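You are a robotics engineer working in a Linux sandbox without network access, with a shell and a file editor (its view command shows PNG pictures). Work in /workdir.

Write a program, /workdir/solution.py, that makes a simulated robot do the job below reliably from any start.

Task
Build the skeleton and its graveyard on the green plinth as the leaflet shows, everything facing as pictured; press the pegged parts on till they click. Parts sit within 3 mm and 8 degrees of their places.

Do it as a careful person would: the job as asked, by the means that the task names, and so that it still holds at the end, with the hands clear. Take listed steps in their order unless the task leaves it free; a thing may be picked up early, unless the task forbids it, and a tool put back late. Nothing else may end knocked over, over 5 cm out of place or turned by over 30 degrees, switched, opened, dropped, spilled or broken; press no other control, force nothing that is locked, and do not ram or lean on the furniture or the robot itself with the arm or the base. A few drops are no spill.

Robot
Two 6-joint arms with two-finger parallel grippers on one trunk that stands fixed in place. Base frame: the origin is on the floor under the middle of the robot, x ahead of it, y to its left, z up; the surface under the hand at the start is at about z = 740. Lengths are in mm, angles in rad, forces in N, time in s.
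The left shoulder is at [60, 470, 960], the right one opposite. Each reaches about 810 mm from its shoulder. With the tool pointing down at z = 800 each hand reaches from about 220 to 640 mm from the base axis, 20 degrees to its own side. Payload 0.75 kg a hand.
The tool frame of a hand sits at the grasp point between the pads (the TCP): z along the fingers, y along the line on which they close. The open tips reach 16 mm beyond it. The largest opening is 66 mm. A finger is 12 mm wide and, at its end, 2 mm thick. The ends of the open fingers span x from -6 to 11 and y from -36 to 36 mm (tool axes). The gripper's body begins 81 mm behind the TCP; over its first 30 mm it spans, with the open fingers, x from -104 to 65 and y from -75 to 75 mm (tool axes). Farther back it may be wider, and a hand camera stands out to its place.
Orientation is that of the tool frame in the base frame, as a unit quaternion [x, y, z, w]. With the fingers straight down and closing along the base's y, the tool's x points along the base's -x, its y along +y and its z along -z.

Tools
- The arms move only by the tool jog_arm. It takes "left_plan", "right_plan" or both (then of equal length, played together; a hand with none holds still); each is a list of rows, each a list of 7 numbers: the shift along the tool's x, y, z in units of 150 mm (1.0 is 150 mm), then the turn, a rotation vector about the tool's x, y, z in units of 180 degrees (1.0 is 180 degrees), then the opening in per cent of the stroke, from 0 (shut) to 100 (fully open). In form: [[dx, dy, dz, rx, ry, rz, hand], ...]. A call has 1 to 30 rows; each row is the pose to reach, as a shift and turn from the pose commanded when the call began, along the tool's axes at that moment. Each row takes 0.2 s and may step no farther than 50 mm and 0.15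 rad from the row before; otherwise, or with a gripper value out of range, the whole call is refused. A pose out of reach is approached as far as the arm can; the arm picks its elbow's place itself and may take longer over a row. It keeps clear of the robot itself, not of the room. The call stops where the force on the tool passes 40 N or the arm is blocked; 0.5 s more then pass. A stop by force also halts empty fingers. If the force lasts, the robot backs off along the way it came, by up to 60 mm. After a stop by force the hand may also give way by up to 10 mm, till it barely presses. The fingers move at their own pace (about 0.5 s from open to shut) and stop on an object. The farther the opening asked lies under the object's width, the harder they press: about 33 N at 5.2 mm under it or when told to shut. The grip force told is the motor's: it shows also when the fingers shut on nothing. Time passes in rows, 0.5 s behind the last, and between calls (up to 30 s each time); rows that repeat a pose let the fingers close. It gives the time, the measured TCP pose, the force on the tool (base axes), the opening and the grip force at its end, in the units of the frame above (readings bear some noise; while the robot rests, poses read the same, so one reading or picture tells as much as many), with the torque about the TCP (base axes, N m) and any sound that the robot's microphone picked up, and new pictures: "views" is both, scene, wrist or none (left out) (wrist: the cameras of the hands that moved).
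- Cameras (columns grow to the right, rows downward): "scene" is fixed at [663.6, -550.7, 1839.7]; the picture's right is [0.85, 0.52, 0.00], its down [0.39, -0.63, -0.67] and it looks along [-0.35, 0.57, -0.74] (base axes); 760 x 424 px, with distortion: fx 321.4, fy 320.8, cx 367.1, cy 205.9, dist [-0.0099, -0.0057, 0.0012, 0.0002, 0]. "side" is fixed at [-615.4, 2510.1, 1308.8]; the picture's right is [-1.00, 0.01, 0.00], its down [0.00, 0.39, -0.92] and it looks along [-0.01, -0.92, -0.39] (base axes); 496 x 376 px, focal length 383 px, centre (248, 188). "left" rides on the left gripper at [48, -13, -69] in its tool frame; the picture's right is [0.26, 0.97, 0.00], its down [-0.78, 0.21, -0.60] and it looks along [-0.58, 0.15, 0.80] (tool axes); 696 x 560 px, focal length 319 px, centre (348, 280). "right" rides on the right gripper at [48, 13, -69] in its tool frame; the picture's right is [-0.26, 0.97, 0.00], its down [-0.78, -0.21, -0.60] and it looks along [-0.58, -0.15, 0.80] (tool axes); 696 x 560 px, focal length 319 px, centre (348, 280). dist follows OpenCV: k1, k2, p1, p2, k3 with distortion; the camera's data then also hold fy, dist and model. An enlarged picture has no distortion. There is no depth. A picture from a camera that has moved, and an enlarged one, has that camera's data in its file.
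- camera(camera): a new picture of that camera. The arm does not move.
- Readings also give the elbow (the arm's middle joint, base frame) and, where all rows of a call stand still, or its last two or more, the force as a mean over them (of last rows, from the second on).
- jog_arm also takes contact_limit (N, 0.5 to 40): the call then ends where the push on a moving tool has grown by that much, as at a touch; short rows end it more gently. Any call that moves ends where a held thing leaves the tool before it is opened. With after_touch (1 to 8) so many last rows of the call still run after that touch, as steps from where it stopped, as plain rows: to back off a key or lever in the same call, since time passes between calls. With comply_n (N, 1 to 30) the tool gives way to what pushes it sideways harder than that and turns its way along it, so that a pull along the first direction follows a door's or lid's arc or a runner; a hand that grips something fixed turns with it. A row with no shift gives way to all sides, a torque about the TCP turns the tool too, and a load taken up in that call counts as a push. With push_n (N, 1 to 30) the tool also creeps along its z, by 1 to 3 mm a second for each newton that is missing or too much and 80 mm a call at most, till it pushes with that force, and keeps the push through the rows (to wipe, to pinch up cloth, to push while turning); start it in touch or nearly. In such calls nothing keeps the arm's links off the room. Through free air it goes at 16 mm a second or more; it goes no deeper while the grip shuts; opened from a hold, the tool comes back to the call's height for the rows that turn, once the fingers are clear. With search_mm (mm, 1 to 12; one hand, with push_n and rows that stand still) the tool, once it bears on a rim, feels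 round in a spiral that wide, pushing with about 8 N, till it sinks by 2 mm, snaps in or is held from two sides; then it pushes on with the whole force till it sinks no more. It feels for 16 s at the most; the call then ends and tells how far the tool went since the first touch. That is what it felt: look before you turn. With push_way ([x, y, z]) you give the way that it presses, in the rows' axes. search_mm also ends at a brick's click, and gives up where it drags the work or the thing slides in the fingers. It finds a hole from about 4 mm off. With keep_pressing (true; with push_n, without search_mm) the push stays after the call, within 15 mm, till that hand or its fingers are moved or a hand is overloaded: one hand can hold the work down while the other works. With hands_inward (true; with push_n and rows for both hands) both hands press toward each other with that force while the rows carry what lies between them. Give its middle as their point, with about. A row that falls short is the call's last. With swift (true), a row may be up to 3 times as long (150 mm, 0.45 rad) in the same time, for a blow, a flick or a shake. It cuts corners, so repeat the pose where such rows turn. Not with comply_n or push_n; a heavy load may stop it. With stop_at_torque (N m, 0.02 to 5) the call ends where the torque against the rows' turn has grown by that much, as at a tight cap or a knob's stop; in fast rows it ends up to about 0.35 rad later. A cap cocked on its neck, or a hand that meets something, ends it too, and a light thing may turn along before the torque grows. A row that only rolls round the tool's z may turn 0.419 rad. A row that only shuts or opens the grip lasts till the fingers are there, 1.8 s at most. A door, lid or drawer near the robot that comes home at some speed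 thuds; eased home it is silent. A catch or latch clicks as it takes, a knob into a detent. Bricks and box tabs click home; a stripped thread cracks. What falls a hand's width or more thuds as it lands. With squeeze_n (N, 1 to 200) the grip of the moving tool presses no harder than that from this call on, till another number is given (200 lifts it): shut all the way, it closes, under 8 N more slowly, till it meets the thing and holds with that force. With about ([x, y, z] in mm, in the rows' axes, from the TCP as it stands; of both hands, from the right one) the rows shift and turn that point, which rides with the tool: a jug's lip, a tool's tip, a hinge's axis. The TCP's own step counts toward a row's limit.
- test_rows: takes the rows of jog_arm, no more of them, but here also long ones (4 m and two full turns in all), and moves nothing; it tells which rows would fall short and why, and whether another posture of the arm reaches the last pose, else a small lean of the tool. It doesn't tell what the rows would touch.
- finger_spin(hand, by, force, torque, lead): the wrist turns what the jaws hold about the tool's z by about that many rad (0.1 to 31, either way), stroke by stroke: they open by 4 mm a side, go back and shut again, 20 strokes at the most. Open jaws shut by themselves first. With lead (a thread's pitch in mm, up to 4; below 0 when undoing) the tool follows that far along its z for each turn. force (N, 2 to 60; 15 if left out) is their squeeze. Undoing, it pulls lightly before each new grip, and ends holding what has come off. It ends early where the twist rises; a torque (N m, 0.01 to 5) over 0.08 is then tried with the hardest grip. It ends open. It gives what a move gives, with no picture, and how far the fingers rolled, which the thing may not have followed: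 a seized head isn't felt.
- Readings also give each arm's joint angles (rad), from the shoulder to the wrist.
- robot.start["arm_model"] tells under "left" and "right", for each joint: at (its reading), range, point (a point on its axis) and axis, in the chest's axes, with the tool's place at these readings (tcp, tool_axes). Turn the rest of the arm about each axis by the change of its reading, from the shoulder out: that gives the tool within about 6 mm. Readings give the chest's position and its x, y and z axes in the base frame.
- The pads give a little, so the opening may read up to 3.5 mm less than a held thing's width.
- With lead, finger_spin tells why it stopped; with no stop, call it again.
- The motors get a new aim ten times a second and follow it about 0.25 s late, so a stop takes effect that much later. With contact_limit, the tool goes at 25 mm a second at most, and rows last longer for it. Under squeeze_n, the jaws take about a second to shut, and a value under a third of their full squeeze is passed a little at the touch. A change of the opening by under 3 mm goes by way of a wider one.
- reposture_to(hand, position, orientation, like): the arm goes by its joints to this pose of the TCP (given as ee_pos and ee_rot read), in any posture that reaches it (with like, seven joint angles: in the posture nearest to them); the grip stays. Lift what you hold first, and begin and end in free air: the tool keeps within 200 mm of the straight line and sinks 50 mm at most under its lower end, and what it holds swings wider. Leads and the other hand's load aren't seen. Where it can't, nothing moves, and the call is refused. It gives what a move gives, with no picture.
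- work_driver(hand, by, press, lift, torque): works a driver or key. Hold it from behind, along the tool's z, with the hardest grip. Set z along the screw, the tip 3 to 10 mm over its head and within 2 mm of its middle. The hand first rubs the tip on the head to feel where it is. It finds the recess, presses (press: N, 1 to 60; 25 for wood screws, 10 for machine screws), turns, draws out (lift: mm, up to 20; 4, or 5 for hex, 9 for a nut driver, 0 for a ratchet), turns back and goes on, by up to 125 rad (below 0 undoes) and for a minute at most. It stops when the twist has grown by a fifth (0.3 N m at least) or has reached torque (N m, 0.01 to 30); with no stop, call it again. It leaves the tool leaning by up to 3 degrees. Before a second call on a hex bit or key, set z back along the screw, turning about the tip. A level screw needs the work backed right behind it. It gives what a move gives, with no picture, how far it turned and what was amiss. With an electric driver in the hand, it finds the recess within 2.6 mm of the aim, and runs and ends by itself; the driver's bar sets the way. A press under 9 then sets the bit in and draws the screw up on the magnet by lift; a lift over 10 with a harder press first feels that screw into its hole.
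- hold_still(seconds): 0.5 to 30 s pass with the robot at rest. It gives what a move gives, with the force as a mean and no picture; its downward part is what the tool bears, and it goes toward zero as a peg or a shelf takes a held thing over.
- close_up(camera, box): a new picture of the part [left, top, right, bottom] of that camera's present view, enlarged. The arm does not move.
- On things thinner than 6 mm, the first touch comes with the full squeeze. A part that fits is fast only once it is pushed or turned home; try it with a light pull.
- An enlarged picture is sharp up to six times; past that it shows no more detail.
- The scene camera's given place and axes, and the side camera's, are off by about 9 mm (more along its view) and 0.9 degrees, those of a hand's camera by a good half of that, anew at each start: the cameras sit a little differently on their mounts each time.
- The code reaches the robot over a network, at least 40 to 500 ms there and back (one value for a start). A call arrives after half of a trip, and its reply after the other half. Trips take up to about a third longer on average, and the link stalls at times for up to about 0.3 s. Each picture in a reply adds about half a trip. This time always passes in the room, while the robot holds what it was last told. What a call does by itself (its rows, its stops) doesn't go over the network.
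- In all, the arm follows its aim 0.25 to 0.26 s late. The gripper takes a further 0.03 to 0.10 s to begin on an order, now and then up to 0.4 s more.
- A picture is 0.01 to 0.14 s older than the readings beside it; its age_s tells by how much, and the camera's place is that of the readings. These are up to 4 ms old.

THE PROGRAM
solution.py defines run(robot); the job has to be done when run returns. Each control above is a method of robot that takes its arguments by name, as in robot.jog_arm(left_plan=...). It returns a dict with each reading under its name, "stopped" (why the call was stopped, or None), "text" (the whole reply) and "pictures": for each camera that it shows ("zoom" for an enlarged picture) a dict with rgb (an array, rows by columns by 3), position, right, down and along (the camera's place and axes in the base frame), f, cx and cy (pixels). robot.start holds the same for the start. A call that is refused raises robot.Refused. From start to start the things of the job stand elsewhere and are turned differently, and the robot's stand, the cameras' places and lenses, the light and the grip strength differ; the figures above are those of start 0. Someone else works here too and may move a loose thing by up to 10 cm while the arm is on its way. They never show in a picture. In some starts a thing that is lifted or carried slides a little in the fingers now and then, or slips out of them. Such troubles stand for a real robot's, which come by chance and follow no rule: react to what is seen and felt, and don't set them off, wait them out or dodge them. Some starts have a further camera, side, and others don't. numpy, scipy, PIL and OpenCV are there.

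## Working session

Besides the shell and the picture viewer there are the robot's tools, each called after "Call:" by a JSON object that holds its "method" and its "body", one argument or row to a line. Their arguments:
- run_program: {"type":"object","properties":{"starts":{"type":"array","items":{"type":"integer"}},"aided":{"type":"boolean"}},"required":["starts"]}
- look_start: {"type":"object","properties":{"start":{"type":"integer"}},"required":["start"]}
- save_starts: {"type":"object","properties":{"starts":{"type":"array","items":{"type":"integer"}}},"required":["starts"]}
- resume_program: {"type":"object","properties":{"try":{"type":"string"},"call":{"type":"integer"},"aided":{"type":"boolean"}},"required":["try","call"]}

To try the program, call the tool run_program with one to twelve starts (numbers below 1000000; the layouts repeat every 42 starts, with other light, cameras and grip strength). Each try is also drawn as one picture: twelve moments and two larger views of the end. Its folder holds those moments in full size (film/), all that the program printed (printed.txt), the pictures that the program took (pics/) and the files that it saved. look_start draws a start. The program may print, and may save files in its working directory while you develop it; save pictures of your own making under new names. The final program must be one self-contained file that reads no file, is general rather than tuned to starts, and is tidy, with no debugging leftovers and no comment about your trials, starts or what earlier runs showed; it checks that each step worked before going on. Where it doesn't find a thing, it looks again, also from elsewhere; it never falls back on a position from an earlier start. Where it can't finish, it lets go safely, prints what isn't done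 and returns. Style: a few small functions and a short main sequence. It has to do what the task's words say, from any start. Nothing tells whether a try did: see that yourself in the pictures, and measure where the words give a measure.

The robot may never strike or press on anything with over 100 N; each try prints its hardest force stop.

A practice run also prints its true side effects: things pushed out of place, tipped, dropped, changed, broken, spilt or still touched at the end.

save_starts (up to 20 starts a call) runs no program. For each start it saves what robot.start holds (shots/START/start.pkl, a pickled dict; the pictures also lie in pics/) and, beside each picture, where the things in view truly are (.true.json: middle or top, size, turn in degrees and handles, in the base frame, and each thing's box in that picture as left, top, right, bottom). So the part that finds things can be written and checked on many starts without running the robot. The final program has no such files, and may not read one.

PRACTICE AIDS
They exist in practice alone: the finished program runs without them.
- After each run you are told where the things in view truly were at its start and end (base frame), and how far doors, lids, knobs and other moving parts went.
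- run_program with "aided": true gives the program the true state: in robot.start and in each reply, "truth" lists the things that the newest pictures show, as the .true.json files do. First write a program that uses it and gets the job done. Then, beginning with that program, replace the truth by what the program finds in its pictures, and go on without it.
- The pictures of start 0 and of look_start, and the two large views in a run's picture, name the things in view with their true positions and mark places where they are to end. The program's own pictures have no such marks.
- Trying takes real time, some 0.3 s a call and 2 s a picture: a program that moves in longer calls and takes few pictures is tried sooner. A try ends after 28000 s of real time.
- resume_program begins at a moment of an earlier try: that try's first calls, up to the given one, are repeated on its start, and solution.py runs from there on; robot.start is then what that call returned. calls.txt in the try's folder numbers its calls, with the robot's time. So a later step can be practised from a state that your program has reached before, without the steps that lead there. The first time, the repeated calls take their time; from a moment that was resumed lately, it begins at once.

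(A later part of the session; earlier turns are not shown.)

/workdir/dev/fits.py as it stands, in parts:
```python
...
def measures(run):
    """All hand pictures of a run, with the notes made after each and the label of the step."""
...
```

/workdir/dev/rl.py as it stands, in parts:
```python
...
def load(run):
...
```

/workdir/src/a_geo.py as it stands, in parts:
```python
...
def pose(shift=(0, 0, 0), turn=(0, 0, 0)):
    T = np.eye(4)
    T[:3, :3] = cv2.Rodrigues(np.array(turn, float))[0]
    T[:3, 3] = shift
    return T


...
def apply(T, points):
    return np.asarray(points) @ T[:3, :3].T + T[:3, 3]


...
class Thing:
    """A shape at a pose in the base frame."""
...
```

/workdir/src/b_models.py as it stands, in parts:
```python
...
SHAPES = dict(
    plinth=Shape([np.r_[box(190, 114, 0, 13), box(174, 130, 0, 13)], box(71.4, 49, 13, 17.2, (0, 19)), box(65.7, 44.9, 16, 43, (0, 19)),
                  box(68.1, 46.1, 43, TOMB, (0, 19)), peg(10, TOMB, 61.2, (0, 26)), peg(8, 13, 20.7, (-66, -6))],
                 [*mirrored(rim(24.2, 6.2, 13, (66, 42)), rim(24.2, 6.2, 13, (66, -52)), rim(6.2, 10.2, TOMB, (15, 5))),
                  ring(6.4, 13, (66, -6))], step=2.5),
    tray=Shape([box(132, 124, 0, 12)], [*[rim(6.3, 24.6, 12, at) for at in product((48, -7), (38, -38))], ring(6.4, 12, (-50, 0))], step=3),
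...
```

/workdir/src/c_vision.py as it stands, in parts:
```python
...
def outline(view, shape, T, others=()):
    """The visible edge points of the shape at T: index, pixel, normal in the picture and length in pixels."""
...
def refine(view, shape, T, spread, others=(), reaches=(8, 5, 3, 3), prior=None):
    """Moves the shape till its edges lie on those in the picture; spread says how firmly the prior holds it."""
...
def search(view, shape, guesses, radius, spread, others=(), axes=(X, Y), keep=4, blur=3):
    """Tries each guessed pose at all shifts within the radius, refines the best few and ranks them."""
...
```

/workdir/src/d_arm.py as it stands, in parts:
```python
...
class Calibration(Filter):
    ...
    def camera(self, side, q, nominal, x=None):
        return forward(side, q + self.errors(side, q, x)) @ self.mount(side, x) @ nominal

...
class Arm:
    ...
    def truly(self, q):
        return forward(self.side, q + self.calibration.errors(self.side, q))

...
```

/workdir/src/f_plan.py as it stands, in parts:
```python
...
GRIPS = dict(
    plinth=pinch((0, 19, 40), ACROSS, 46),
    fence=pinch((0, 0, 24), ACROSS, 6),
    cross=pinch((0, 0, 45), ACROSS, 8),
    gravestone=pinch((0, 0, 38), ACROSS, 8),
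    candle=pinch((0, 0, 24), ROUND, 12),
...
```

```bash
cd /workdir; for d in runs/040_*; do awk -v d=${d##*start} '/=====/{s=$2} /eased/{print d, s, prev; print "      ", $0; e=1; next} /measure/&&e{print "      ", substr($0,1,130); e=0} {prev=$0}' $d/out.txt; done | cut -c1-150 | head -120
```

```text
132 LEG     press 17 [ 1.5  0.3  0.6  1.1 -2.7  1. ] [ 2.4 -0.7 19.5] 6.8
           eased [ 1.   0.5  1.1  1.1 -2.7  1.3]
         measure [-0.5 -0.2  0.7  1.4 -2.   1.6] dH [ 1.  -0.6  0.7 -0.2  0.7 -0.3] dB [ 0.  -0.3 -0.1] [-0.   0.2 -0. ] 0.58 0.90 0.53 0
135 FENCE     press 2 [-1.7  0.2  0.2 -0.2 -0.2 -0.1] [-0.4 -1.1  5. ] 5.2
           eased [-0.9 -0.5  0.8 -0.5 -0.4 -0.3]
         measure [-0.1 -0.1  0.8 -0.3 -0.3 -0.2] dH [-0.1 -0.1 -0.3 -0.1 -0.1  0. ] dB [-0.5 -0.2  0. ] [-0.3 -0.1 -0.3] 0.73 0.75 0.70 0
135 GRAVESTONE     press 2 [ 0.3  0.7  0.8  0.1 -1.2  0.7] [2.  4.2 0.7] 6.8
           eased [-1.1  0.9  0.8  0.3 -1.   0.7]
         measure [-0.3 -0.1  1.   0.4 -1.   0.6] dH [-0.1 -0.3  0.2 -0.  -0.1  0.2] dB [-0.7  0.6 -0. ] [-0.8  0.8 -0. ] 0.88 0.88 0.65 0
135 LEG     press 2 [-0.1  1.6  0.4  0.1  0.3  0.2] [ 0.3 -1.2  6.5] 6.8
           eased [-0.   1.2  2.  -0.1  0.1  0. ]
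         measure [ 0.4 -0.3  2.3  0.3  0.1  0.3] dH [ 0.2 -0.1 -0.2 -0.4  0.  -0.3] dB [ 1.4  0.6 -0.1] [ 0.5  0.7 -0.5] 0.53 0.76 0.57 0
135 ARM     press 2 [ 2.1 -2.1  0.8 -1.  -0.8 -0.4] [-4.9 10.6 -0.5] 7.0
           eased [ 0.3 -0.7  0.3 -0.4 -0.6 -0.4]
         measure [-0.6  0.9  0.7 -0.2 -0.4 -0.5] dH [-0.1  0.1 -0.   0.1  0.   0.2] dB [-1.8 -1.1 -0.2] [-0.8 -0.4  0.3] 0.59 0.64 0.56 0
141 FENCE     press 2 [-1.2  0.5  0.3  0.1  0.6 -0.4] [-2.3 -9.4  0.5] 5.4
           eased [-1.7  0.6  1.5  0.3  0.8 -0.4]
         measure [-0.2 -0.1  1.7  0.4  0.9 -0.8] dH [ 0.2  0.1 -0.2  0.1  0.   0.1] dB [ 1.4 -0.3  0. ] [ 0.7 -0.   0.3] 0.76 0.76 0.72 0
141 LEG     press 2 [-0.4  1.4 -0.1  0.3  1.1  0.5] [ 0.9 -3.1  6.5] 6.8
           eased [-0.3  2.   0.   0.6  1.1  0.5]
         measure [0.6 0.2 0.6 0.9 0.7 0.6] dH [ 0.3  0.3  0.3 -0.3 -0.3 -0.2] dB [ 2.1  1.2 -0.8] [ 0.8  0.7 -0.6] 0.57 0.74 0.55 0.78 0.
141 ARM     press 2 [ 0.3 -1.2  0.2 -1.6 -0.2  0.3] [ 1.4 -2.5  4.4] 6.8
           eased [-0.1 -0.6  0.7 -1.5 -0.   0.3]
         measure [ 0.3  0.4  0.7 -1.4  0.1  0. ] dH [-0.1 -0.1  0.4  0.  -0.1  0.2] dB [-1.2  0.3 -0.4] [-1.   0.4  0.2] 0.65 0.68 0.53 0
141 ARM     press 2 [ 1.5  0.1  0.5 -1.  -1.   0.2] [ 1.3 -1.   2.3] 6.8
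           eased [ 0.8 -0.2  4.2 -1.  -0.9  0.3]
         measure [-0.2  0.5  4.2 -0.8 -0.6  0.2] dH [-0.4 -0.   0.   0.1  0.2  0.1] dB [-1.  -1.4  0.1] [-0.6 -1.   0.2] 0.63 0.64 0.54 0
141 ARM     press 2 [ 1.3 -1.2  0.4 -1.6 -0.9  0.2] [-2.2  3.2  1. ] 6.8
           eased [ 0.6 -0.8  1.3 -1.5 -0.8  0.1]
         measure [-0.2  0.5  2.1 -1.4 -0.7 -0. ] dH [ 0.1 -0.  -0.6  0.1  0.1 -0. ] dB [-1.4 -0.8 -0.2] [-0.8 -0.6  0.3] 0.64 0.63 0.54 0
141 ARM     press 4 [ 1.3 -1.7  0.3 -1.2 -0.4  0. ] [  5.7 -10.9   7.7] 6.8
           eased [ 0.5 -1.2  0.4 -1.1 -0.3  0. ]
         measure [ 0.4  0.3  0.3 -0.7 -0.2 -0.3] dH [-0.4 -0.  -0.3 -0.   0.1  0.4] dB [-1.9 -0.6  0.6] [-1.6 -0.3  0.3] 0.61 0.63 0.52 0
145 FENCE     press 2 [-0.3  0.1  0.5  0.6 -0.6 -1. ] [-1.4 -3.7  3.7] 5.4
           eased [-1.7  0.5  0.7  0.8 -0.3 -1. ]
         measure [-0.4 -0.   0.5  0.5 -0.4 -1. ] dH [ 0.2  0.  -0.1  0.1 -0.1 -0.3] dB [ 1.2 -0.2  0.3] [0.6 0.1 0.2] 0.80 0.80 0.66 0.60
145 GRAVESTONE     press 2 [ 0.2  1.3 -0.7  0.  -0.3 -0.2] [1.5 2.4 4.8] 6.8
           eased [ 1.   0.1  0.8 -0.2 -0.7 -0.1]
         measure [ 0.3 -0.3  1.4 -0.3 -0.7  0.1] dH [-0.2 -0.2 -0.5  0.4 -0.5  0.2] dB [ 1.2 -0.6  0.6] [ 0.6 -0.3 -0. ] 0.89 0.89 0.64 0
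145 GRAVESTONE     press 11 [ 1.3 -0.   0.8  1.3 -1.6  0.8] [ 0.1  1.7 12.8] 6.8
           eased [ 1.8 -0.3  1.2  1.5 -1.9  0.8]
         measure [ 0.  -0.5  0.4  1.1 -2.1  1. ] dH [-0.4 -0.5  0.5  0.3  0.8  0.1] dB [ 1.2 -0.8 -0.9] [ 2.  -0.7  0.2] 0.91 0.91 0.62 0
145 LEG     press 2 [-0.1  0.8  0.  -0.9  0.1  0.1] [ 0.8 -1.3  3.8] 6.8
           eased [-0.4  0.9  0.7 -0.9  0.1  0.1]
         measure [ 0.3 -0.4  1.2 -0.1  0.4  0.8] dH [ 0.3  0.3 -0.1 -0.8  0.4 -0.5] dB [ 1.7  1.1 -0.4] [ 0.8  0.8 -0.4] 0.59 0.71 0.55 0
145 ARM     press 2 [ 1.   2.2 -0.6 -1.2 -0.6 -0.6] [-0.3  1.2  3. ] 6.8
           eased [ 0.3  2.4  0.1 -1.1 -0.7 -0.5]
         measure [-0.6  2.1  2.3 -0.9 -0.9  0.1] dH [ 1.  -0.2 -1.   0.  -0.4 -0.4] dB [ 0.  -0.2 -0.9] [-0.6 -0.6 -0.2] 0.67 0.71 0.52 0
145 ARM     press 2 [ 0.8  1.2  0.6 -1.5 -1.1 -0.5] [-3.   8.1  0.3] 6.8
           eased [ 1.  -0.6  2.8 -1.9 -1.2 -0.2]
         measure [ 0.1  1.4  3.5 -2.  -1.1 -0.2] dH [ 0.3 -0.2 -0.3  0.2  0.1 -0.1] dB [-2.2 -0.8 -0.4] [-1.9 -0.7  0.2] 0.66 0.71 0.51 0
145 ARM     press 2 [-0.3  2.3 -0.6 -1.5 -0.9 -0.6] [-1.9  3.2  3.5] 6.8
           eased [-0.5  1.7 -0.1 -1.6 -0.9 -0.6]
         measure [-2.1  2.3  1.8 -1.4 -1.1 -0.5] dH [ 1.8  0.2 -0.3 -0.1 -0.4 -0.2] dB [-0.4 -0.2 -1.2] [0.5 0.3 0.1] 0.68 0.71 0.52 0.55
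145 ARM     press 4 [ 2.   0.9  0.  -0.4 -1.3  0.2] [ 4.2 -7.2  8.6] 6.8
           eased [ 0.9  0.3  0.6 -0.4 -1.3  0.4]
         measure [-1.4  2.   1.5 -0.4 -1.   0.6] dH [ 0.1 -0.  -0.7  0.1 -0.   0.2] dB [-1.8 -2.3 -0.1] [-0.6 -1.4  0.6] 0.64 0.71 0.51 0
145 ARM     press 2 [-0.1  1.6  0.7 -1.2 -1.   0. ] [-0.2 -1.4  2.9] 6.8
           eased [-1.   2.6  0.6 -1.  -0.8 -0.1]
         measure [-1.4  2.2  1.2 -0.6 -0.7 -0. ] dH [-0.  -0.  -0.1  0.1 -0.   0. ] dB [-0.1 -0.5 -0.1] [-0.5 -0.9 -0.3] 0.64 0.72 0.50 0
154 FENCE     press 2 [-0.6  1.1 -0.2  0.1  1.  -0.3] [3.5 9.2 7.4] 5.4
           eased [-1.9  1.9  0.9  0.4  1.4 -0.3]
         measure [-0.  -0.   1.1  0.4  1.4 -1. ] dH [-0.3 -0.2 -0.5  0.1 -0.   0.1] dB [ 1.  -1.   0.4] [ 0.6 -0.8  0.4] 0.75 0.76 0.72 0
154 GRAVESTONE     press 4 [ 1.9  0.1 -0.3 -0.2 -1.5  0.4] [-0.8 -1.4  4.9] 7.0
           eased [-0.5  0.8  2.2 -0.1 -1.1  0.4]
         measure [-0.4  0.5  2.4  0.1 -0.8  0.4] dH [ 0.1 -0.3  0.1 -0.1 -0.2 -0.1] dB [0.1 0.2 0.3] [-0.   0.3  0.2] 0.90 0.90 0.61 0.67
154 GRAVESTONE     press 2 [-0.4  1.2  0.3 -0.2 -0.6 -0. ] [-6.1 -9.3  0.2] 7.0
           eased [-0.7  0.9  2.1 -0.2 -0.8  0.1]
         measure [ 0.2 -0.   2.4 -0.2 -0.6  0.3] dH [-0.1 -0.  -0.  -0.   0.2 -0.1] dB [-1.   0.7 -0.4] [-0.8  0.6 -0. ] 0.87 0.87 0.62 0
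154 GRAVESTONE     press 4 [ 3.3  0.3 -0.  -0.3 -1.4  0.3] [-1.1  0.1  3.8] 7.0
           eased [ 2.2  0.7  1.5 -0.1 -1.4  0.4]
         measure [-0.2  0.3  1.7  0.  -1.   0.8] dH [ 0.2 -0.  -0.2  0.  -0.2 -0.1] dB [ 2.3 -0.2  1. ] [ 1.9 -0.3  0.2] 0.90 0.90 0.61 0
154 GRAVESTONE     press 4 [ 3.2 -0.   0.4  0.1 -2.7  0.9] [2.7 5.5 7.9] 7.0
           eased [ 3.5 -0.4  1.5  0.1 -2.9  1. ]
         measure [ 0.5  0.2  1.4 -0.1 -2.8  1.3] dH [-0.4  0.  -0.1  0.3 -0.8  0.1] dB [ 4.1 -1.2  1.4] [ 2.8 -2.2  1. ] 0.87 0.87 0.61 0
154 GRAVESTONE     press 2 [ 1.5  0.1  0.4 -1.2 -0.8 -0.3] [1.9 4.6 1.8] 7.0
           eased [ 0.9  0.5  2.  -1.  -0.8 -0.1]
         measure [-0.2  0.2  1.9 -1.2 -0.7  0.3] dH [-0.2  0.2  0.1  0.1  0.  -0.1] dB [1. 0. 0.] [ 0.7  0.2 -0.1] 0.90 0.90 0.62 0.64 0.
154 LEG     press 4 [ 2.1 -0.5  0.7  0.4 -1.6  1.1] [ 2.  -2.1  6.6] 7.0
           eased [ 1.7 -0.3  1.4  0.4 -1.8  1. ]
         measure [-0.2  0.6  1.3  0.5 -1.8  0.8] dH [ 0.2 -0.4 -0.1 -0.1 -0.1  0.1] dB [-1.3 -1.9  0.2] [-1.1 -1.8  0.4] 0.68 0.93 0.52 0
154 LEG     press 2 [ 1.8  0.7  0.4 -1.2 -1.   0.3] [ 1.7 -3.1  2.2] 7.0
           eased [ 1.3  1.4  0.4 -0.8 -1.1  0.3]
         measure [-0.   0.3  1.  -0.9 -1.   0.5] dH [-0.1 -0.  -0.3  0.1  0.1 -0.1] dB [ 1.  -1.5 -0.4] [ 0.  -1.5 -0.5] 0.64 0.95 0.51 0
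154 ARM     press 4 [ 4.2 -0.2 -0.1  0.4 -2.3 -0.3] [ 1.5 -1.4  6.4] 7.0
           eased [ 2.9 -0.4  0.9  0.3 -2.3 -0.4]
         measure [ 0.2 -0.6  1.5 -0.2 -1.8 -1. ] dH [-0.  -0.1 -0.2  0.2  0.4 -0. ] dB [ 0.2 -2.3 -0.3] [ 0.2 -2.4  0.1] 0.66 0.69 0.55 0
155 FENCE     press 2 [ 1.2 -0.4  0.5 -0.3 -0.3 -0.1] [3.6 7.8 4.7] 5.3
           eased [ 1.6 -0.6  0.6 -0.4 -0.4 -0.1]
         measure [ 0.2 -0.1  0.6 -0.2 -0.5  0.3] dH [ 0.1 -0.  -0.  -0.1  0.3 -0.1] dB [-0.8  0.2  0.6] [-0.3 -0.3 -0.3] 0.77 0.77 0.74 0
155 CROSS     press 4 [ 0.5 -0.5 -0.4  0.4 -0.1  0.4] [0.1 1.9 6. ] 7.3
           eased [ 0.   0.1 -0.1  0.6 -0.   0.4]
         measure [ 0.   0.9 -0.4  1.   0.   0.6] dH [ 0.2  0.1  0.2 -0.5  0.  -0.4] dB [-0.1 -0.4  0.1] [-0.  -0.3 -0.1] 0.79 0.79 0.67 0
155 ARM     press 2 [ 1.1  1.1  0.8 -0.9 -1.4  0.3] [-1.2  1.9 -0.2] 6.8
           eased [ 0.5  1.2  1.8 -0.8 -1.5  0.5]
         measure [-0.2  1.6  2.4 -0.5 -1.3  0.5] dH [ 0.3 -0.  -0.5 -0.1  0.1 -0.2] dB [-0.6 -0.3 -0.3] [-0.3 -0.7 -0. ] 0.68 0.71 0.62 0
155 ARM     press 2 [ 0.4  0.9  0.1 -0.8 -1.   0.1] [-0.8  3.8  1.9] 6.8
           eased [ 1.  -1.   1.5 -1.3 -1.3  0.1]
         measure [ 0.4  0.1  1.7 -1.3 -1.3  0.1] dH [ 0.1  0.   0.  -0.1 -0.   0.1] dB [-1.  -0.5 -0.3] [-0.4 -0.4  0.3] 0.66 0.69 0.61 0
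157 GRAVESTONE     press 2 [ 1.4 -0.8  0.8  0.7 -0.4  0.4] [0.2 1.1 1.2] 6.8
           eased [ 1.6 -1.   2.8  0.6 -0.5  0.4]
         measure [-0.3  0.2  4.6  1.1 -0.2  0.5] dH [ 0.7  0.2 -1.1 -0.1 -0.4 -0.1] dB [ 1.8 -1.   0.5] [ 1.6 -0.7 -0.1] 0.84 0.85 0.64 0
157 LEG     press 2 [-0.5  0.5  0.6  0.1  0.2  0.8] [ 0.9 -1.8  4. ] 6.8
           eased [-0.8  0.9  1.3 -0.   0.3  0.9]
         measure [ 0.3 -0.1  2.   0.   0.3  1. ] dH [ 0.1 -0.  -0.5 -0.1  0.   0. ] dB [ 1.   1.1 -0.1] [ 0.3  1.1 -0.2] 0.72 0.93 0.55 0
157 LEG     press 2 [-0.6  1.6  0.8 -0.4 -0.   0.2] [ 1.5 -2.3  4.8] 6.8
           eased [-0.5  1.5  1.1 -0.4 -0.2  0.2]
         measure [ 0.3 -0.1  1.4 -0.4 -0.1  0.3] dH [-0.1 -0.  -0.3 -0.   0.1 -0. ] dB [ 1.7  0.6 -0. ] [ 0.7  0.5 -0.5] 0.70 0.93 0.54 0
157 ARM     press 4 [ 2.1  1.1 -0.   1.5 -1.9  0. ] [-3.4 -7.8  2. ] 6.8
           eased [ 1.3  1.2  0.1  1.3 -2.  -0.1]
         measure [-0.   0.1  0.6  1.5 -2.3 -0.5] dH [ 0.5  0.2 -0.6 -0.2 -0.2  0.2] dB [ 1.4 -0.8  0.2] [ 0.4 -1.   0.4] 0.58 0.59 0.62 0
157 ARM     press 4 [ 2.7  0.2  0.1  1.  -1.1 -0.1] [-0.1 -2.3  4.2] 6.8
           eased [ 1.8  0.2  0.5  0.8 -1.2 -0.4]
         measure [ 0.4 -0.3  0.6  0.5 -1.2 -0.6] dH [-0.  -0.1 -0.1  0.1 -0.1 -0.2] dB [ 0.6 -1.2  0.1] [ 0.4 -1.1  0.1] 0.59 0.58 0.62 0
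159 LEG     press 2 [ 0.3  1.3  0.4 -0.1 -0.1  0.2] [-1.8  5.7  4.3] 6.7
           eased [ 1.1 -1.   1.4 -0.9 -0.4  0.2]
         measure [ 0.3  0.8  2.  -0.8 -0.4  0.2] dH [ 0.4 -0.1 -0.6 -0.1 -0.1 -0. ] dB [-1.9 -0.4  0. ] [-0.9 -0.3  0.4] 0.56 0.71 0.57 0
159 ARM     press 2 [ 1.  -1.1 -0.2 -0.2 -0.6  0.3] [ 1.6 -2.3  2.9] 6.7
           eased [ 0.9 -0.3  0.3  0.  -0.6  0.4]
         measure [ 0.6 -0.2  1.1 -0.1 -0.7  0.6] dH [-0.3 -0.  -0.4 -0.3  0.1 -0.2] dB [-0.1 -0.2 -0.4] [-0.1 -0.1 -0. ] 0.62 0.67 0.55 0
```

```bash
cd /workdir/dev; export OMP_NUM_THREADS=1; cat > t61.py <<'E'
from fits import *
import collections
rows=[]
for d in sorted(glob.glob('/workdir/runs/040_*')):
    V=measures(d); ep=0; last=None
    for i,v in enumerate(V):
        for n in v.notes:
            if n['what']=='placed': ep+=1
            if n.get('j')==1:
                tool=v.arm.truly(v.q0); H=inv(tool)@n['T']; name=n['name']; G=inv(tool)@n['guess']
                P=GRIPS[name][0][0][:3,3]
                f=refine(v,SHAPES[name],n['T'],(.01,)*3+(1e-4,)*3,(),(3,))
                rows.append((d[-3:],ep,name,i,f.score,f.length,apply(H,P),apply(G,P),H[:3,0]))
pickle.dump(rows,open('/tmp/own.pkl','wb'))
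E
time python t61.py; python - <<'E'
import pickle,numpy as np,collections
np.set_printoptions(precision=1,suppress=True,linewidth=200)
R=pickle.load(open('/tmp/own.pkl','rb'))
by=collections.defaultdict(list)
for r in R: by[r[2]].append(r)
for n,rs in by.items():
    L=np.array([r[5] for r in rs]); S=np.array([r[4] for r in rs]); y=np.array([r[6][1] for r in rs]); 
    print(n,len(rs),'len',np.percentile(L,[0,25,50,75,100]),'score',np.percentile(S*100,[0,25,50,75,100]),'y',np.percentile(y,[0,10,50,90,100]))
for n in ('leg','arm'):
    eps=collections.defaultdict(list)
    for r in by[n]: eps[r[0],r[1]].append(r)
    for k,rs in eps.items(): print(n,k,'dir',rs[0][8].round(1),'|',' '.join(f'{r[4]:.2f}/{r[5]:.0f}/{r[6][1]:+.1f}' for r in rs[:9]))
E
```

```text
fence 118 len [159.4 177.  191.3 212.2 326.9] score [36.1 57.3 61.3 64.9 69.5] y [-0.8 -0.5  0.2  0.6  1.3]
cross 52 len [136.5 149.  154.4 162.5 176.9] score [54.2 59.5 62.7 65.1 68.8] y [-0.9 -0.7  0.2  0.7  1.2]
gravestone 78 len [66.  74.9 83.1 85.5 91.5] score [52.9 70.2 72.5 75.1 82.4] y [-1.  -0.7 -0.4  0.6  1.2]
candle 50 len [48.7 52.2 54.6 55.9 63.2] score [45.9 52.2 63.6 68.2 73.6] y [-0.9 -0.5  0.5  0.9  1.4]
pumpkin 52 len [ 82.7  93.4 101.2 103.9 111.3] score [62.5 65.9 68.  70.7 75.5] y [-1.1 -0.5  0.2  0.9  1.2]
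raven 48 len [39.1 47.5 50.9 53.4 80.1] score [53.3 58.7 60.8 63.8 72.2] y [-1.3 -0.7  0.5  1.2  1.6]
pelvis 48 len [138.5 153.7 156.5 158.5 193.3] score [54.8 60.2 62.8 65.9 70.7] y [-1.5 -0.9 -0.1  0.6  1. ]
leg 146 len [12.5 32.2 45.5 54.8 82.7] score [31.5 56.2 62.  67.3 79.9] y [-5.8 -1.9 -0.2  1.4  2. ]
backbone 50 len [ 65.8  86.9  93.9  96.9 105.3] score [34.4 64.9 66.6 68.3 73.1] y [-1.3 -1.1 -0.2  0.8  1.5]
ribcage 50 len [297.4 322.7 335.2 343.4 358.1] score [57.2 62.1 63.7 66.6 70.5] y [-1.3 -1.1 -0.4  0.8  1.1]
arm 150 len [  8.1  30.   66.  102.6 136.6] score [31.5 44.4 49.3 53.8 81.1] y [-2.5 -1.3 -0.4  0.6  1.1]
skull 50 len [108.5 116.5 163.1 171.6 179.6] score [42.4 51.8 53.9 71.8 79.9] y [-0.4 -0.2  0.2  1.   1.3]
hat 48 len [125.  143.2 149.2 159.6 184.6] score [69.8 73.6 75.9 79.5 84.9] y [-0.7 -0.6  0.3  1.1  1.3]
leg ('132', 8) dir [-1.   0.  -0.3] | 0.43/20/-1.0 0.66/16/+1.2 0.41/23/-0.1 0.47/21/+1.0
leg ('132', 9) dir [-1.  -0.  -0.1] | 0.44/25/+0.2 0.46/34/-1.5 0.54/24/+0.5 0.52/24/+0.9 0.42/34/-2.5 0.46/36/-3.8 0.39/28/-0.2 0.46/35/-2.6 0.41/25/-0.0
leg ('135', 8) dir [-1.  0.  0.] | 0.63/51/-0.1 0.69/50/-0.7 0.65/51/-0.3 0.54/49/-0.2
leg ('135', 9) dir [-1.  0. -0.] | 0.57/52/+0.2 0.62/51/-0.4 0.63/48/-0.0 0.54/48/-0.2 0.70/51/-0.2 0.64/49/+0.2 0.57/48/-0.2
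leg ('141', 8) dir [-1.  0.  0.] | 0.60/55/-0.6 0.57/55/-1.3 0.55/58/-0.9 0.48/54/-1.1
leg ('141', 9) dir [-1.  0. -0.] | 0.60/53/-0.4 0.56/54/-1.0 0.60/49/-1.2 0.52/56/-0.7
leg ('145', 8) dir [-1. -0. -0.] | 0.69/45/-1.7 0.69/45/-1.7 0.68/46/-1.6 0.56/46/-1.7
leg ('145', 9) dir [-1.  0. -0.] | 0.72/45/-1.9 0.70/44/-2.0 0.65/43/-2.1 0.63/42/-1.7
leg ('154', 8) dir [-0.9  0.  -0.5] | 0.62/75/+1.7 0.66/78/+1.3 0.67/73/+1.5 0.66/75/+1.8
leg ('154', 9) dir [-1.   0.  -0.3] | 0.68/75/+1.4 0.65/73/+1.8 0.65/76/+1.6 0.64/73/+2.0 0.71/81/+1.2 0.70/83/+2.0 0.75/81/+1.5 0.73/80/+1.7 0.70/81/+1.9
leg ('155', 9) dir [-1.  0.  0.] | 0.70/47/-1.2 0.79/46/-1.3 0.69/47/-1.2 0.56/46/-1.0
leg ('155', 10) dir [-1.  0. -0.] | 0.73/45/-1.4 0.76/44/-1.6 0.74/45/-1.8 0.76/45/-1.4 0.62/45/-0.9 0.62/46/-1.3
leg ('157', 8) dir [-1.   0.  -0.3] | 0.72/14/+1.2 0.67/13/+0.3 0.60/13/+0.5 0.65/14/+0.3 0.57/13/+0.3 0.59/13/+0.2 0.60/13/+0.2 0.58/13/+0.4 0.64/13/+0.7
leg ('157', 9) dir [-1.   0.  -0.1] | 0.55/24/+1.2 0.57/23/+0.4 0.69/25/+0.2 0.52/26/+0.9
leg ('159', 8) dir [-1.  0.  0.] | 0.61/25/-1.1 0.66/25/-1.2 0.31/26/+0.2 0.34/27/-0.9
leg ('159', 9) dir [-1.  0.  0.] | 0.51/24/-0.7 0.65/24/-1.5 0.53/23/-1.0 0.50/24/-0.6 0.62/24/-1.3 0.52/24/-0.6 0.32/24/-0.3
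leg ('161', 8) dir [-1.  0. -0.] | 0.68/32/-1.2 0.68/33/-1.0 0.73/33/-1.1 0.62/35/-0.4
leg ('161', 9) dir [-1.  0. -0.] | 0.67/33/-1.0 0.65/32/-1.0 0.62/33/-0.7 0.56/33/-0.3
leg ('163', 9) dir [-1.   0.  -0.2] | 0.78/41/-1.1 0.79/43/-1.3 0.72/42/-1.5 0.68/42/-1.6 0.80/43/-1.8 0.67/42/-1.4 0.69/42/-2.0
leg ('163', 10) dir [-1.   0.  -0.1] | 0.72/47/-1.8 0.76/47/-1.8 0.73/46/-1.6 0.68/46/-1.6
leg ('166', 8) dir [-1.   0.  -0.3] | 0.58/54/+0.9 0.60/55/+1.0 0.66/55/+1.2 0.61/54/+1.1 0.59/55/+0.8 0.57/57/+0.9 0.59/56/+0.9 0.57/60/+0.8 0.57/60/+0.7
leg ('166', 9) dir [-1.   0.  -0.1] | 0.57/60/+0.9 0.62/57/+0.4 0.59/60/+1.1 0.58/62/+0.4
leg ('167', 8) dir [-1.   0.  -0.2] | 0.64/57/+0.3 0.64/57/+0.3 0.63/56/+1.1 0.61/57/+1.2
leg ('167', 9) dir [-1.  0. -0.] | 0.62/51/+0.8 0.67/51/+0.9 0.66/50/+0.8 0.60/50/+0.8
arm ('132', 14) dir [-0.9  0.  -0.5] | 0.73/9/+0.7 0.32/9/+0.4 0.81/8/+0.8 0.72/8/+0.9
arm ('132', 16) dir [ 0.9  0.  -0.4] | 0.39/123/-0.2 0.41/123/-0.1 0.40/131/+0.1 0.41/132/+0.3 0.41/125/+0.4 0.40/132/+0.2 0.40/131/-0.0
arm ('135', 12) dir [-1.   0.  -0.1] | 0.61/42/+0.0 0.52/39/-0.3 0.56/35/+0.4 0.52/35/+0.2
arm ('135', 13) dir [-1.   0.  -0.1] | 0.53/42/-0.1 0.52/40/+0.1 0.48/44/+0.5 0.46/41/+0.3
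arm ('141', 12) dir [-1.   0.  -0.1] | 0.49/67/-1.0 0.54/68/-1.4 0.46/67/-1.1 0.45/65/-1.2
arm ('141', 13) dir [-1.   0.  -0.1] | 0.53/66/-1.3 0.49/65/-1.1 0.50/65/-0.5 0.51/66/-0.9 0.51/66/-1.1 0.52/65/-0.7 0.51/65/-0.8 0.51/67/-1.9 0.54/65/-0.8
arm ('145', 12) dir [-1.  0. -0.] | 0.58/30/-1.6 0.58/28/-2.2 0.62/29/-1.1 0.45/28/-1.8
arm ('145', 13) dir [-1.  -0.  -0.2] | 0.46/27/-0.5 0.44/19/-1.7 0.37/33/-0.3 0.36/45/-0.1 0.43/35/-0.5 0.38/22/-0.9 0.70/20/-2.5 0.39/48/+0.0 0.38/32/-0.5
arm ('154', 12) dir [-0.9  0.  -0.4] | 0.51/69/-0.8 0.55/71/-0.7 0.59/70/-0.7 0.56/73/-0.9 0.54/69/-0.5 0.55/70/-0.8 0.56/71/-0.5
arm ('154', 13) dir [ 0.7  0.  -0.7] | 0.50/104/-0.3 0.46/99/-0.2 0.45/98/-0.2 0.44/95/+0.1
arm ('155', 13) dir [-1.   0.  -0.1] | 0.62/24/-0.9 0.67/24/-1.2 0.63/25/-1.2 0.47/23/-0.6 0.61/30/-1.2 0.69/23/-1.3 0.53/24/-1.4
arm ('155', 14) dir [-1.   0.  -0.1] | 0.58/22/-0.8 0.63/26/-1.3 0.55/26/-0.7 0.54/23/-0.6 0.65/24/-1.4 0.64/26/-1.1 0.43/35/-0.5
arm ('157', 12) dir [-1.  -0.  -0.1] | 0.47/66/-0.5 0.48/69/-0.4 0.52/68/-1.2 0.49/66/-0.7 0.48/69/-0.5 0.53/68/-0.9 0.51/66/-0.9 0.49/71/-0.4 0.52/68/-0.7
arm ('157', 13) dir [ 0.9  0.  -0.3] | 0.42/110/+0.0 0.35/109/+0.1 0.44/117/+0.0 0.44/117/-0.3
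arm ('159', 12) dir [ 0.9 -0.  -0.4] | 0.45/108/+0.0 0.41/111/+0.0 0.45/112/+0.6 0.47/112/+0.5
arm ('159', 13) dir [-1.   0.  -0.2] | 0.58/21/-1.0 0.51/20/-1.2 0.63/19/-1.3 0.36/31/+0.6
arm ('161', 12) dir [ 1. -0. -0.] | 0.48/114/+0.6 0.50/121/+0.4 0.50/123/+0.5 0.51/126/+0.8
arm ('161', 13) dir [-1.  -0.  -0.1] | 0.54/25/-1.2 0.54/25/-0.7 0.58/24/-1.1 0.50/25/-1.0
arm ('163', 13) dir [-1.  -0.  -0.1] | 0.50/71/+0.9 0.50/70/+0.8 0.49/70/+0.6 0.47/72/+0.7 0.49/69/+1.1 0.50/72/+0.7 0.48/69/+0.4
arm ('163', 14) dir [ 0.9 -0.  -0.3] | 0.42/117/-0.0 0.41/118/+0.4 0.44/117/+0.2 0.43/120/+0.2
arm ('166', 12) dir [-1.  -0.  -0.2] | 0.57/22/-0.1 0.50/23/-0.0 0.66/23/-0.2 0.32/38/-1.9
arm ('166', 13) dir [ 0.9  0.  -0.4] | 0.39/125/+1.0 0.37/130/+0.5 0.45/133/+0.5 0.48/137/+0.4
arm ('167', 12) dir [ 0.8  0.  -0.6] | 0.46/117/-0.4 0.45/113/-0.5 0.44/118/+0.2 0.49/120/+0.1 0.45/115/-0.2 0.46/117/+0.2 0.49/122/+0.1 0.46/114/+0.1 0.44/119/+0.5
arm ('167', 13) dir [-0.9 -0.  -0.4] | 0.61/65/+0.9 0.60/66/+0.8 0.61/67/+0.9 0.63/66/+0.9
real	0m16.562s
user	0m15.130s
sys	0m0.930s
```

```bash
cd /workdir/dev; export OMP_NUM_THREADS=1; sed -i 's/H\[:3,0\]))/H[:3,0],v.side))/' t61.py; python t61.py; python - <<'E'
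import pickle,numpy as np,collections
np.set_printoptions(precision=1,suppress=True,linewidth=200)
R=pickle.load(open('/tmp/own.pkl','rb'))
by=collections.defaultdict(lambda:collections.defaultdict(list))
for r in R: by[r[0],r[9]][r[1],r[2]].append(r[6][1])
for k in sorted(by,key=lambda k:k[::-1]): print(k,' '.join(f'{n[:3]}{np.median(y):+.1f}' for (e,n),y in by[k].items()))
E
grep -h mount ../runs/040_*/out.txt | head -8
```

```text
('132', 'left') leg+0.4 leg-2.5 rib+0.2 arm+0.7 arm+0.1 sku+0.5
('135', 'left') pel-0.8 leg-0.3 leg-0.2 bac+0.5 arm+0.1 arm+0.2 sku+0.2
('141', 'left') leg-1.0 leg-0.8 bac-0.2 rib-0.0 arm-1.1 arm-1.0 sku-0.1
('145', 'left') leg-1.7 leg-2.0 bac-1.1 rib-1.2 arm-1.7 arm-0.6
('154', 'left') leg+1.6 leg+1.6 bac+1.3
('155', 'left') rav-1.2 pel-1.3 leg-1.2 leg-1.4 bac-1.0 rib-0.6 arm-1.2 arm-0.8
('157', 'left') leg+0.4 leg+0.6
('159', 'left') leg-1.0 leg-0.7 bac-1.1 rib-0.8 arm+0.2 arm-1.1
('161', 'left') pel-0.6 leg-1.0 leg-0.9 bac-0.0 rib-0.9 arm+0.5 arm-1.1 sku+0.0 hat-0.7
('163', 'left') leg-1.5 leg-1.7
('166', 'left') leg+0.9 leg+0.7 bac+0.8
('167', 'left') leg+0.7 leg+0.8 bac-0.1 rib-0.1 arm+0.1 arm+0.9 sku-0.2
('132', 'right') fen-0.4 fen-0.4 cro-0.7 gra-0.7 can-0.7 pum-0.9 rav-0.4 pel-0.4 bac-0.2 hat-0.5
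('135', 'right') fen-0.1 fen+1.2 cro+1.0 gra+0.9 can+1.2 pum+0.3 rav+1.3 rib+1.0 hat-0.1
('141', 'right') fen+0.6 fen+0.3 cro+0.2 gra+0.2 can+0.6 pum+0.7 rav+0.8 pel+0.7 hat+0.4
('145', 'right') fen+0.7 fen+0.3 cro+0.3 gra+0.2 can+0.6 pum+0.9 rav+0.6 pel+0.4 sku+1.0 hat+1.1
('154', 'right') fen+0.2 fen-0.5 cro-0.4 gra-0.5 can-0.3 pum-0.5 rav-0.0 pel+0.1 rib-0.5 arm-0.7 arm-0.2 sku+0.4 hat-0.4
('155', 'right') fen+0.3 fen+0.9 cro+0.7 gra+0.5 can+0.9 pum+0.6 sku+1.2 hat+0.9
('157', 'right') fen-0.0 fen-0.7 cro-0.8 gra-0.7 can-0.6 pum+0.0 rav-0.6 pel-0.0 bac-0.7 rib-0.6 arm-0.7 arm+0.0 sku+0.1 hat-0.6
('159', 'right') fen+0.4 fen+0.6 cro+0.4 gra+0.4 can+0.5 pum+0.8 rav+0.8 pel+0.6 sku+0.2 hat+1.2
('161', 'right') fen+0.3 fen+0.3 cro+0.1 gra-0.1 can+0.4 pum+0.3 rav+0.6
('163', 'right') fen+0.6 fen+0.1 cro+0.2 gra+0.2 can+0.5 pum+0.7 rav+0.4 pel-0.1 bac+0.3 rib+0.6 arm+0.7 arm+0.2 sku-0.0 hat+0.5
('166', 'right') fen-0.2 fen+0.6 cro+0.6 gra+0.5 can+0.8 pum+0.0 rav+0.9 pel+0.1 rib+0.8 arm-0.2 arm+0.5 sku+0.4 hat+0.7
('167', 'right') fen-0.1 fen-0.1 cro-0.2 gra-0.4 can+0.2 pum-0.3 rav+0.1 pel-0.1 hat+0.2
mount left 0.96 [ 1.2  9.3 -8.4  0.   0.  -0. ]
mount right 0.97 [-4.7 -4.1  5.5 -0.  -0.  -0. ]
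mount left 0.97 [-6.   3.7 -2.5  0.  -0.   0. ]
mount right 0.97 [ 7.5  0.5 -7.5 -0.   0.   0. ]
mount left 0.97 [ 6.7 -1.6 -9.3  0.  -0.  -0. ]
mount right 0.98 [ 6.4  0.8  0.7  0.  -0.  -0. ]
mount left 0.98 [ 3.5  2.2  7.  -0.   0.   0. ]
mount right 0.97 [ 1.1  1.3 -2.9 -0.   0.   0. ]
```

```bash
cd /workdir/dev; export OMP_NUM_THREADS=1; cat > t62.py <<'E'
from fits import *
import collections
for d in sys.argv[1:]:
    V=measures('/workdir/runs/040_start'+d); ep=0; out=collections.defaultdict(list)
    for i,v in enumerate(V):
        for n in v.notes:
            if n['what']=='placed': ep+=1
            if n.get('j')==0: base=Thing(SHAPES[n['name']],n['T'])
            if n.get('j')==1 and n['name'] in('leg','arm'):
                tool=v.arm.truly(v.q0); name=n['name']; P=GRIPS[name][0][0][:3,3]; S=SHAPES[name]
                v.free; w=v._v; g=n['guess']; Hg=inv(tool)@g
                # pinched: zero y at the grip point
                g2=tool@pose(-Y*apply(Hg,P)[1])@Hg
                res=[]
                for mask in(0,3):
                    u=copy(w); u.free=w.free.copy(); u.maps={}
                    if mask:
                        pix=outline(u,base.shape,base.T,[Thing(S,g)])[1]; m=np.zeros_like(u.free)
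                        r=max(2,round(.7*u.f/norm(g[:3,3]-u.camera[:3,3])))
                        i_,pix,nn,ln=outline(u,base.shape,base.T,[Thing(S,g)])
                        for (a,b) in pix.clip(-99,9999): cv2.circle(m,(round(a),round(b)),2*r,1,-1)
                        u.free[m>0]=0
                    f=search(u,S,[g,g2],2,(3,3,3,.02,.02,.04),[base],u.camera[:3,:2].T,keep=3,blur=5)[0]
                    res.append(f'{f.score:.2f}/{f.length:.0f}/{apply(inv(tool)@f.T,P)[1]:+.1f}')
                out[ep,name].append(res)
    for k,rs in out.items():
        for m in(0,1): print(d,k,m,' '.join(r[m] for r in rs[:12]))
print(r)
E
time (python t62.py 132 145 > /tmp/a.txt & python t62.py 159 155 166 > /tmp/b.txt; wait); cat /tmp/a.txt /tmp/b.txt
```

```text
132 (8, 'leg') 0 0.40/26/-1.0 0.70/16/+1.2 0.59/10/+0.7 0.77/8/+0.8
132 (8, 'leg') 1 0.40/26/-1.0 0.70/16/+1.2 0.59/10/+0.7 0.77/8/+0.8
132 (9, 'leg') 0 0.47/23/+1.1 0.44/34/-1.7 0.55/24/+0.6 0.44/35/-2.9 0.43/35/-2.4 0.46/36/-3.8 0.38/20/-5.2 0.46/35/-2.6 0.42/30/-4.3 0.42/37/-1.9 0.45/33/-3.4 0.37/26/-1.4
132 (9, 'leg') 1 0.47/22/+1.0 0.42/23/+0.3 0.55/24/+0.6 0.46/21/+1.7 0.46/24/+1.0 0.48/22/+1.9 0.35/24/+1.5 0.53/24/+0.7 0.49/24/+0.8 0.48/22/+0.8 0.49/24/+0.9 0.37/26/-1.4
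132 (14, 'arm') 0 0.69/9/+0.8 0.84/8/+1.0 0.81/8/+0.8 0.73/8/+0.8
132 (14, 'arm') 1 0.68/9/+0.8 0.84/8/+1.0 0.77/9/+0.7 0.73/8/+0.8
132 (16, 'arm') 0 0.41/123/-0.4 0.41/122/-0.1 0.41/117/-0.2 0.40/113/+0.3 0.41/125/+0.5 0.41/113/+0.3 0.40/112/+0.2
132 (16, 'arm') 1 0.43/106/-0.4 0.43/108/-0.1 0.41/107/-0.4 0.38/104/-0.8 0.42/107/-0.3 0.39/104/+0.3 0.39/98/-0.3
145 (8, 'leg') 0 0.69/45/-1.7 0.70/45/-1.7 0.70/35/-1.6 0.71/32/-1.6
145 (8, 'leg') 1 0.69/45/-1.7 0.69/43/-1.7 0.69/34/-1.6 0.73/30/-1.6
145 (9, 'leg') 0 0.72/45/-1.9 0.70/44/-2.0 0.71/35/-2.1 0.77/30/-1.7
145 (9, 'leg') 1 0.76/36/-1.4 0.61/39/-1.7 0.69/34/-2.0 0.77/30/-1.7
145 (12, 'arm') 0 0.57/30/-1.6 0.58/28/-2.2 0.70/18/-1.1 0.70/15/-1.7
145 (12, 'arm') 1 0.54/26/-1.2 0.59/27/-2.2 0.70/18/-1.1 0.70/15/-1.7
145 (13, 'arm') 0 0.56/21/-1.8 0.49/19/-2.0 0.38/46/+0.4 0.46/30/-0.1 0.50/22/-0.6 0.32/32/+0.4 0.66/20/-2.5 0.43/28/-0.9 0.38/44/+1.1 0.48/40/-0.6 0.44/29/-0.7 0.42/31/+0.1
145 (13, 'arm') 1 0.39/45/+0.5 0.32/28/-0.1 0.40/33/+0.1 0.45/31/-0.1 0.39/21/-0.4 0.39/18/-0.6 0.51/18/-1.9 0.43/31/+0.0 0.39/42/+1.1 0.44/35/-0.5 0.43/22/-0.6 0.45/24/-0.5
4
159 (8, 'leg') 0 0.61/25/-1.1 0.62/25/-1.2 0.44/12/+0.1 0.34/22/+0.3
159 (8, 'leg') 1 0.61/25/-1.1 0.62/25/-1.2 0.44/12/+0.1 0.34/22/+0.3
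159 (9, 'leg') 0 0.51/24/-0.5 0.56/25/-1.7 0.64/15/-1.1 0.53/10/-0.7 0.53/26/-1.7 0.64/13/-0.7 0.47/10/-0.4
159 (9, 'leg') 1 0.54/21/-0.5 0.49/17/-1.1 0.65/12/-0.8 0.35/9/-0.3 0.47/23/-1.2 0.77/10/-0.7 0.48/9/-0.5
159 (12, 'arm') 0 0.45/107/+0.0 0.46/110/+0.4 0.47/103/+0.5 0.47/106/+0.5
159 (12, 'arm') 1 0.46/100/+0.1 0.37/96/-0.7 0.42/101/-0.3 0.46/99/+0.5
159 (13, 'arm') 0 0.58/21/-1.0 0.50/20/-1.3 0.68/12/-1.3 0.50/14/+0.5
159 (13, 'arm') 1 0.57/19/-1.0 0.41/28/+0.3 0.73/9/-1.2 0.55/9/-0.0
155 (9, 'leg') 0 0.70/47/-1.2 0.79/46/-1.3 0.71/37/-1.1 0.73/32/-1.0
155 (9, 'leg') 1 0.70/47/-1.2 0.79/45/-1.3 0.72/35/-1.2 0.73/29/-1.0
155 (10, 'leg') 0 0.73/45/-1.4 0.76/44/-1.5 0.74/45/-1.8 0.76/45/-1.4 0.81/34/-1.2 0.78/34/-1.3
155 (10, 'leg') 1 0.69/38/-0.9 0.66/43/-1.2 0.73/43/-1.8 0.75/39/-1.2 0.81/33/-1.2 0.82/30/-1.3
155 (13, 'arm') 0 0.55/30/-0.8 0.59/30/-1.2 0.67/16/-1.2 0.67/14/-1.2 0.61/31/-1.2 0.48/21/-1.3 0.71/12/-1.3
155 (13, 'arm') 1 0.56/30/-0.8 0.59/30/-1.2 0.67/16/-1.2 0.67/14/-1.2 0.61/31/-1.2 0.48/21/-1.3 0.71/12/-1.3
155 (14, 'arm') 0 0.54/30/-0.7 0.63/26/-1.3 0.60/19/-0.7 0.66/15/-1.1 0.65/24/-1.4 0.65/17/-1.1 0.55/23/-0.5
155 (14, 'arm') 1 0.46/26/-0.5 0.53/22/-1.0 0.58/17/-0.7 0.67/13/-1.1 0.56/20/-1.0 0.66/15/-1.1 0.56/23/-0.5
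166 (8, 'leg') 0 0.65/55/+1.0 0.60/55/+1.0 0.60/48/+1.3 0.59/50/+1.0 0.58/57/+0.5 0.59/57/+0.9 0.57/56/+0.9 0.59/53/+0.9 0.60/54/+0.7 0.58/59/+0.2 0.55/54/+0.7 0.61/49/+1.2
166 (8, 'leg') 1 0.64/52/+1.0 0.63/52/+1.0 0.60/46/+1.3 0.61/48/+1.0 0.58/53/+0.6 0.59/57/+0.9 0.57/55/+0.9 0.61/51/+0.8 0.63/46/+0.9 0.54/58/+1.0 0.61/52/+1.1 0.64/46/+1.2
166 (9, 'leg') 0 0.57/60/+0.9 0.61/57/+0.4 0.64/50/+1.1 0.65/50/+0.4
166 (9, 'leg') 1 0.55/59/+0.9 0.57/57/+0.6 0.62/49/+1.1 0.64/48/+0.6
166 (12, 'arm') 0 0.45/38/+2.5 0.50/23/-0.0 0.69/15/-0.2 0.46/20/-2.1
166 (12, 'arm') 1 0.47/36/+2.5 0.49/23/-0.0 0.69/15/-0.2 0.50/20/-2.1
166 (13, 'arm') 0 0.38/125/+1.0 0.36/130/+0.5 0.44/123/+0.5 0.49/121/+0.4
166 (13, 'arm') 1 0.37/118/+0.6 0.42/119/+0.2 0.39/113/+0.0 0.48/107/+0.5
4
real	0m27.627s
user	0m51.205s
sys	0m1.611s
```

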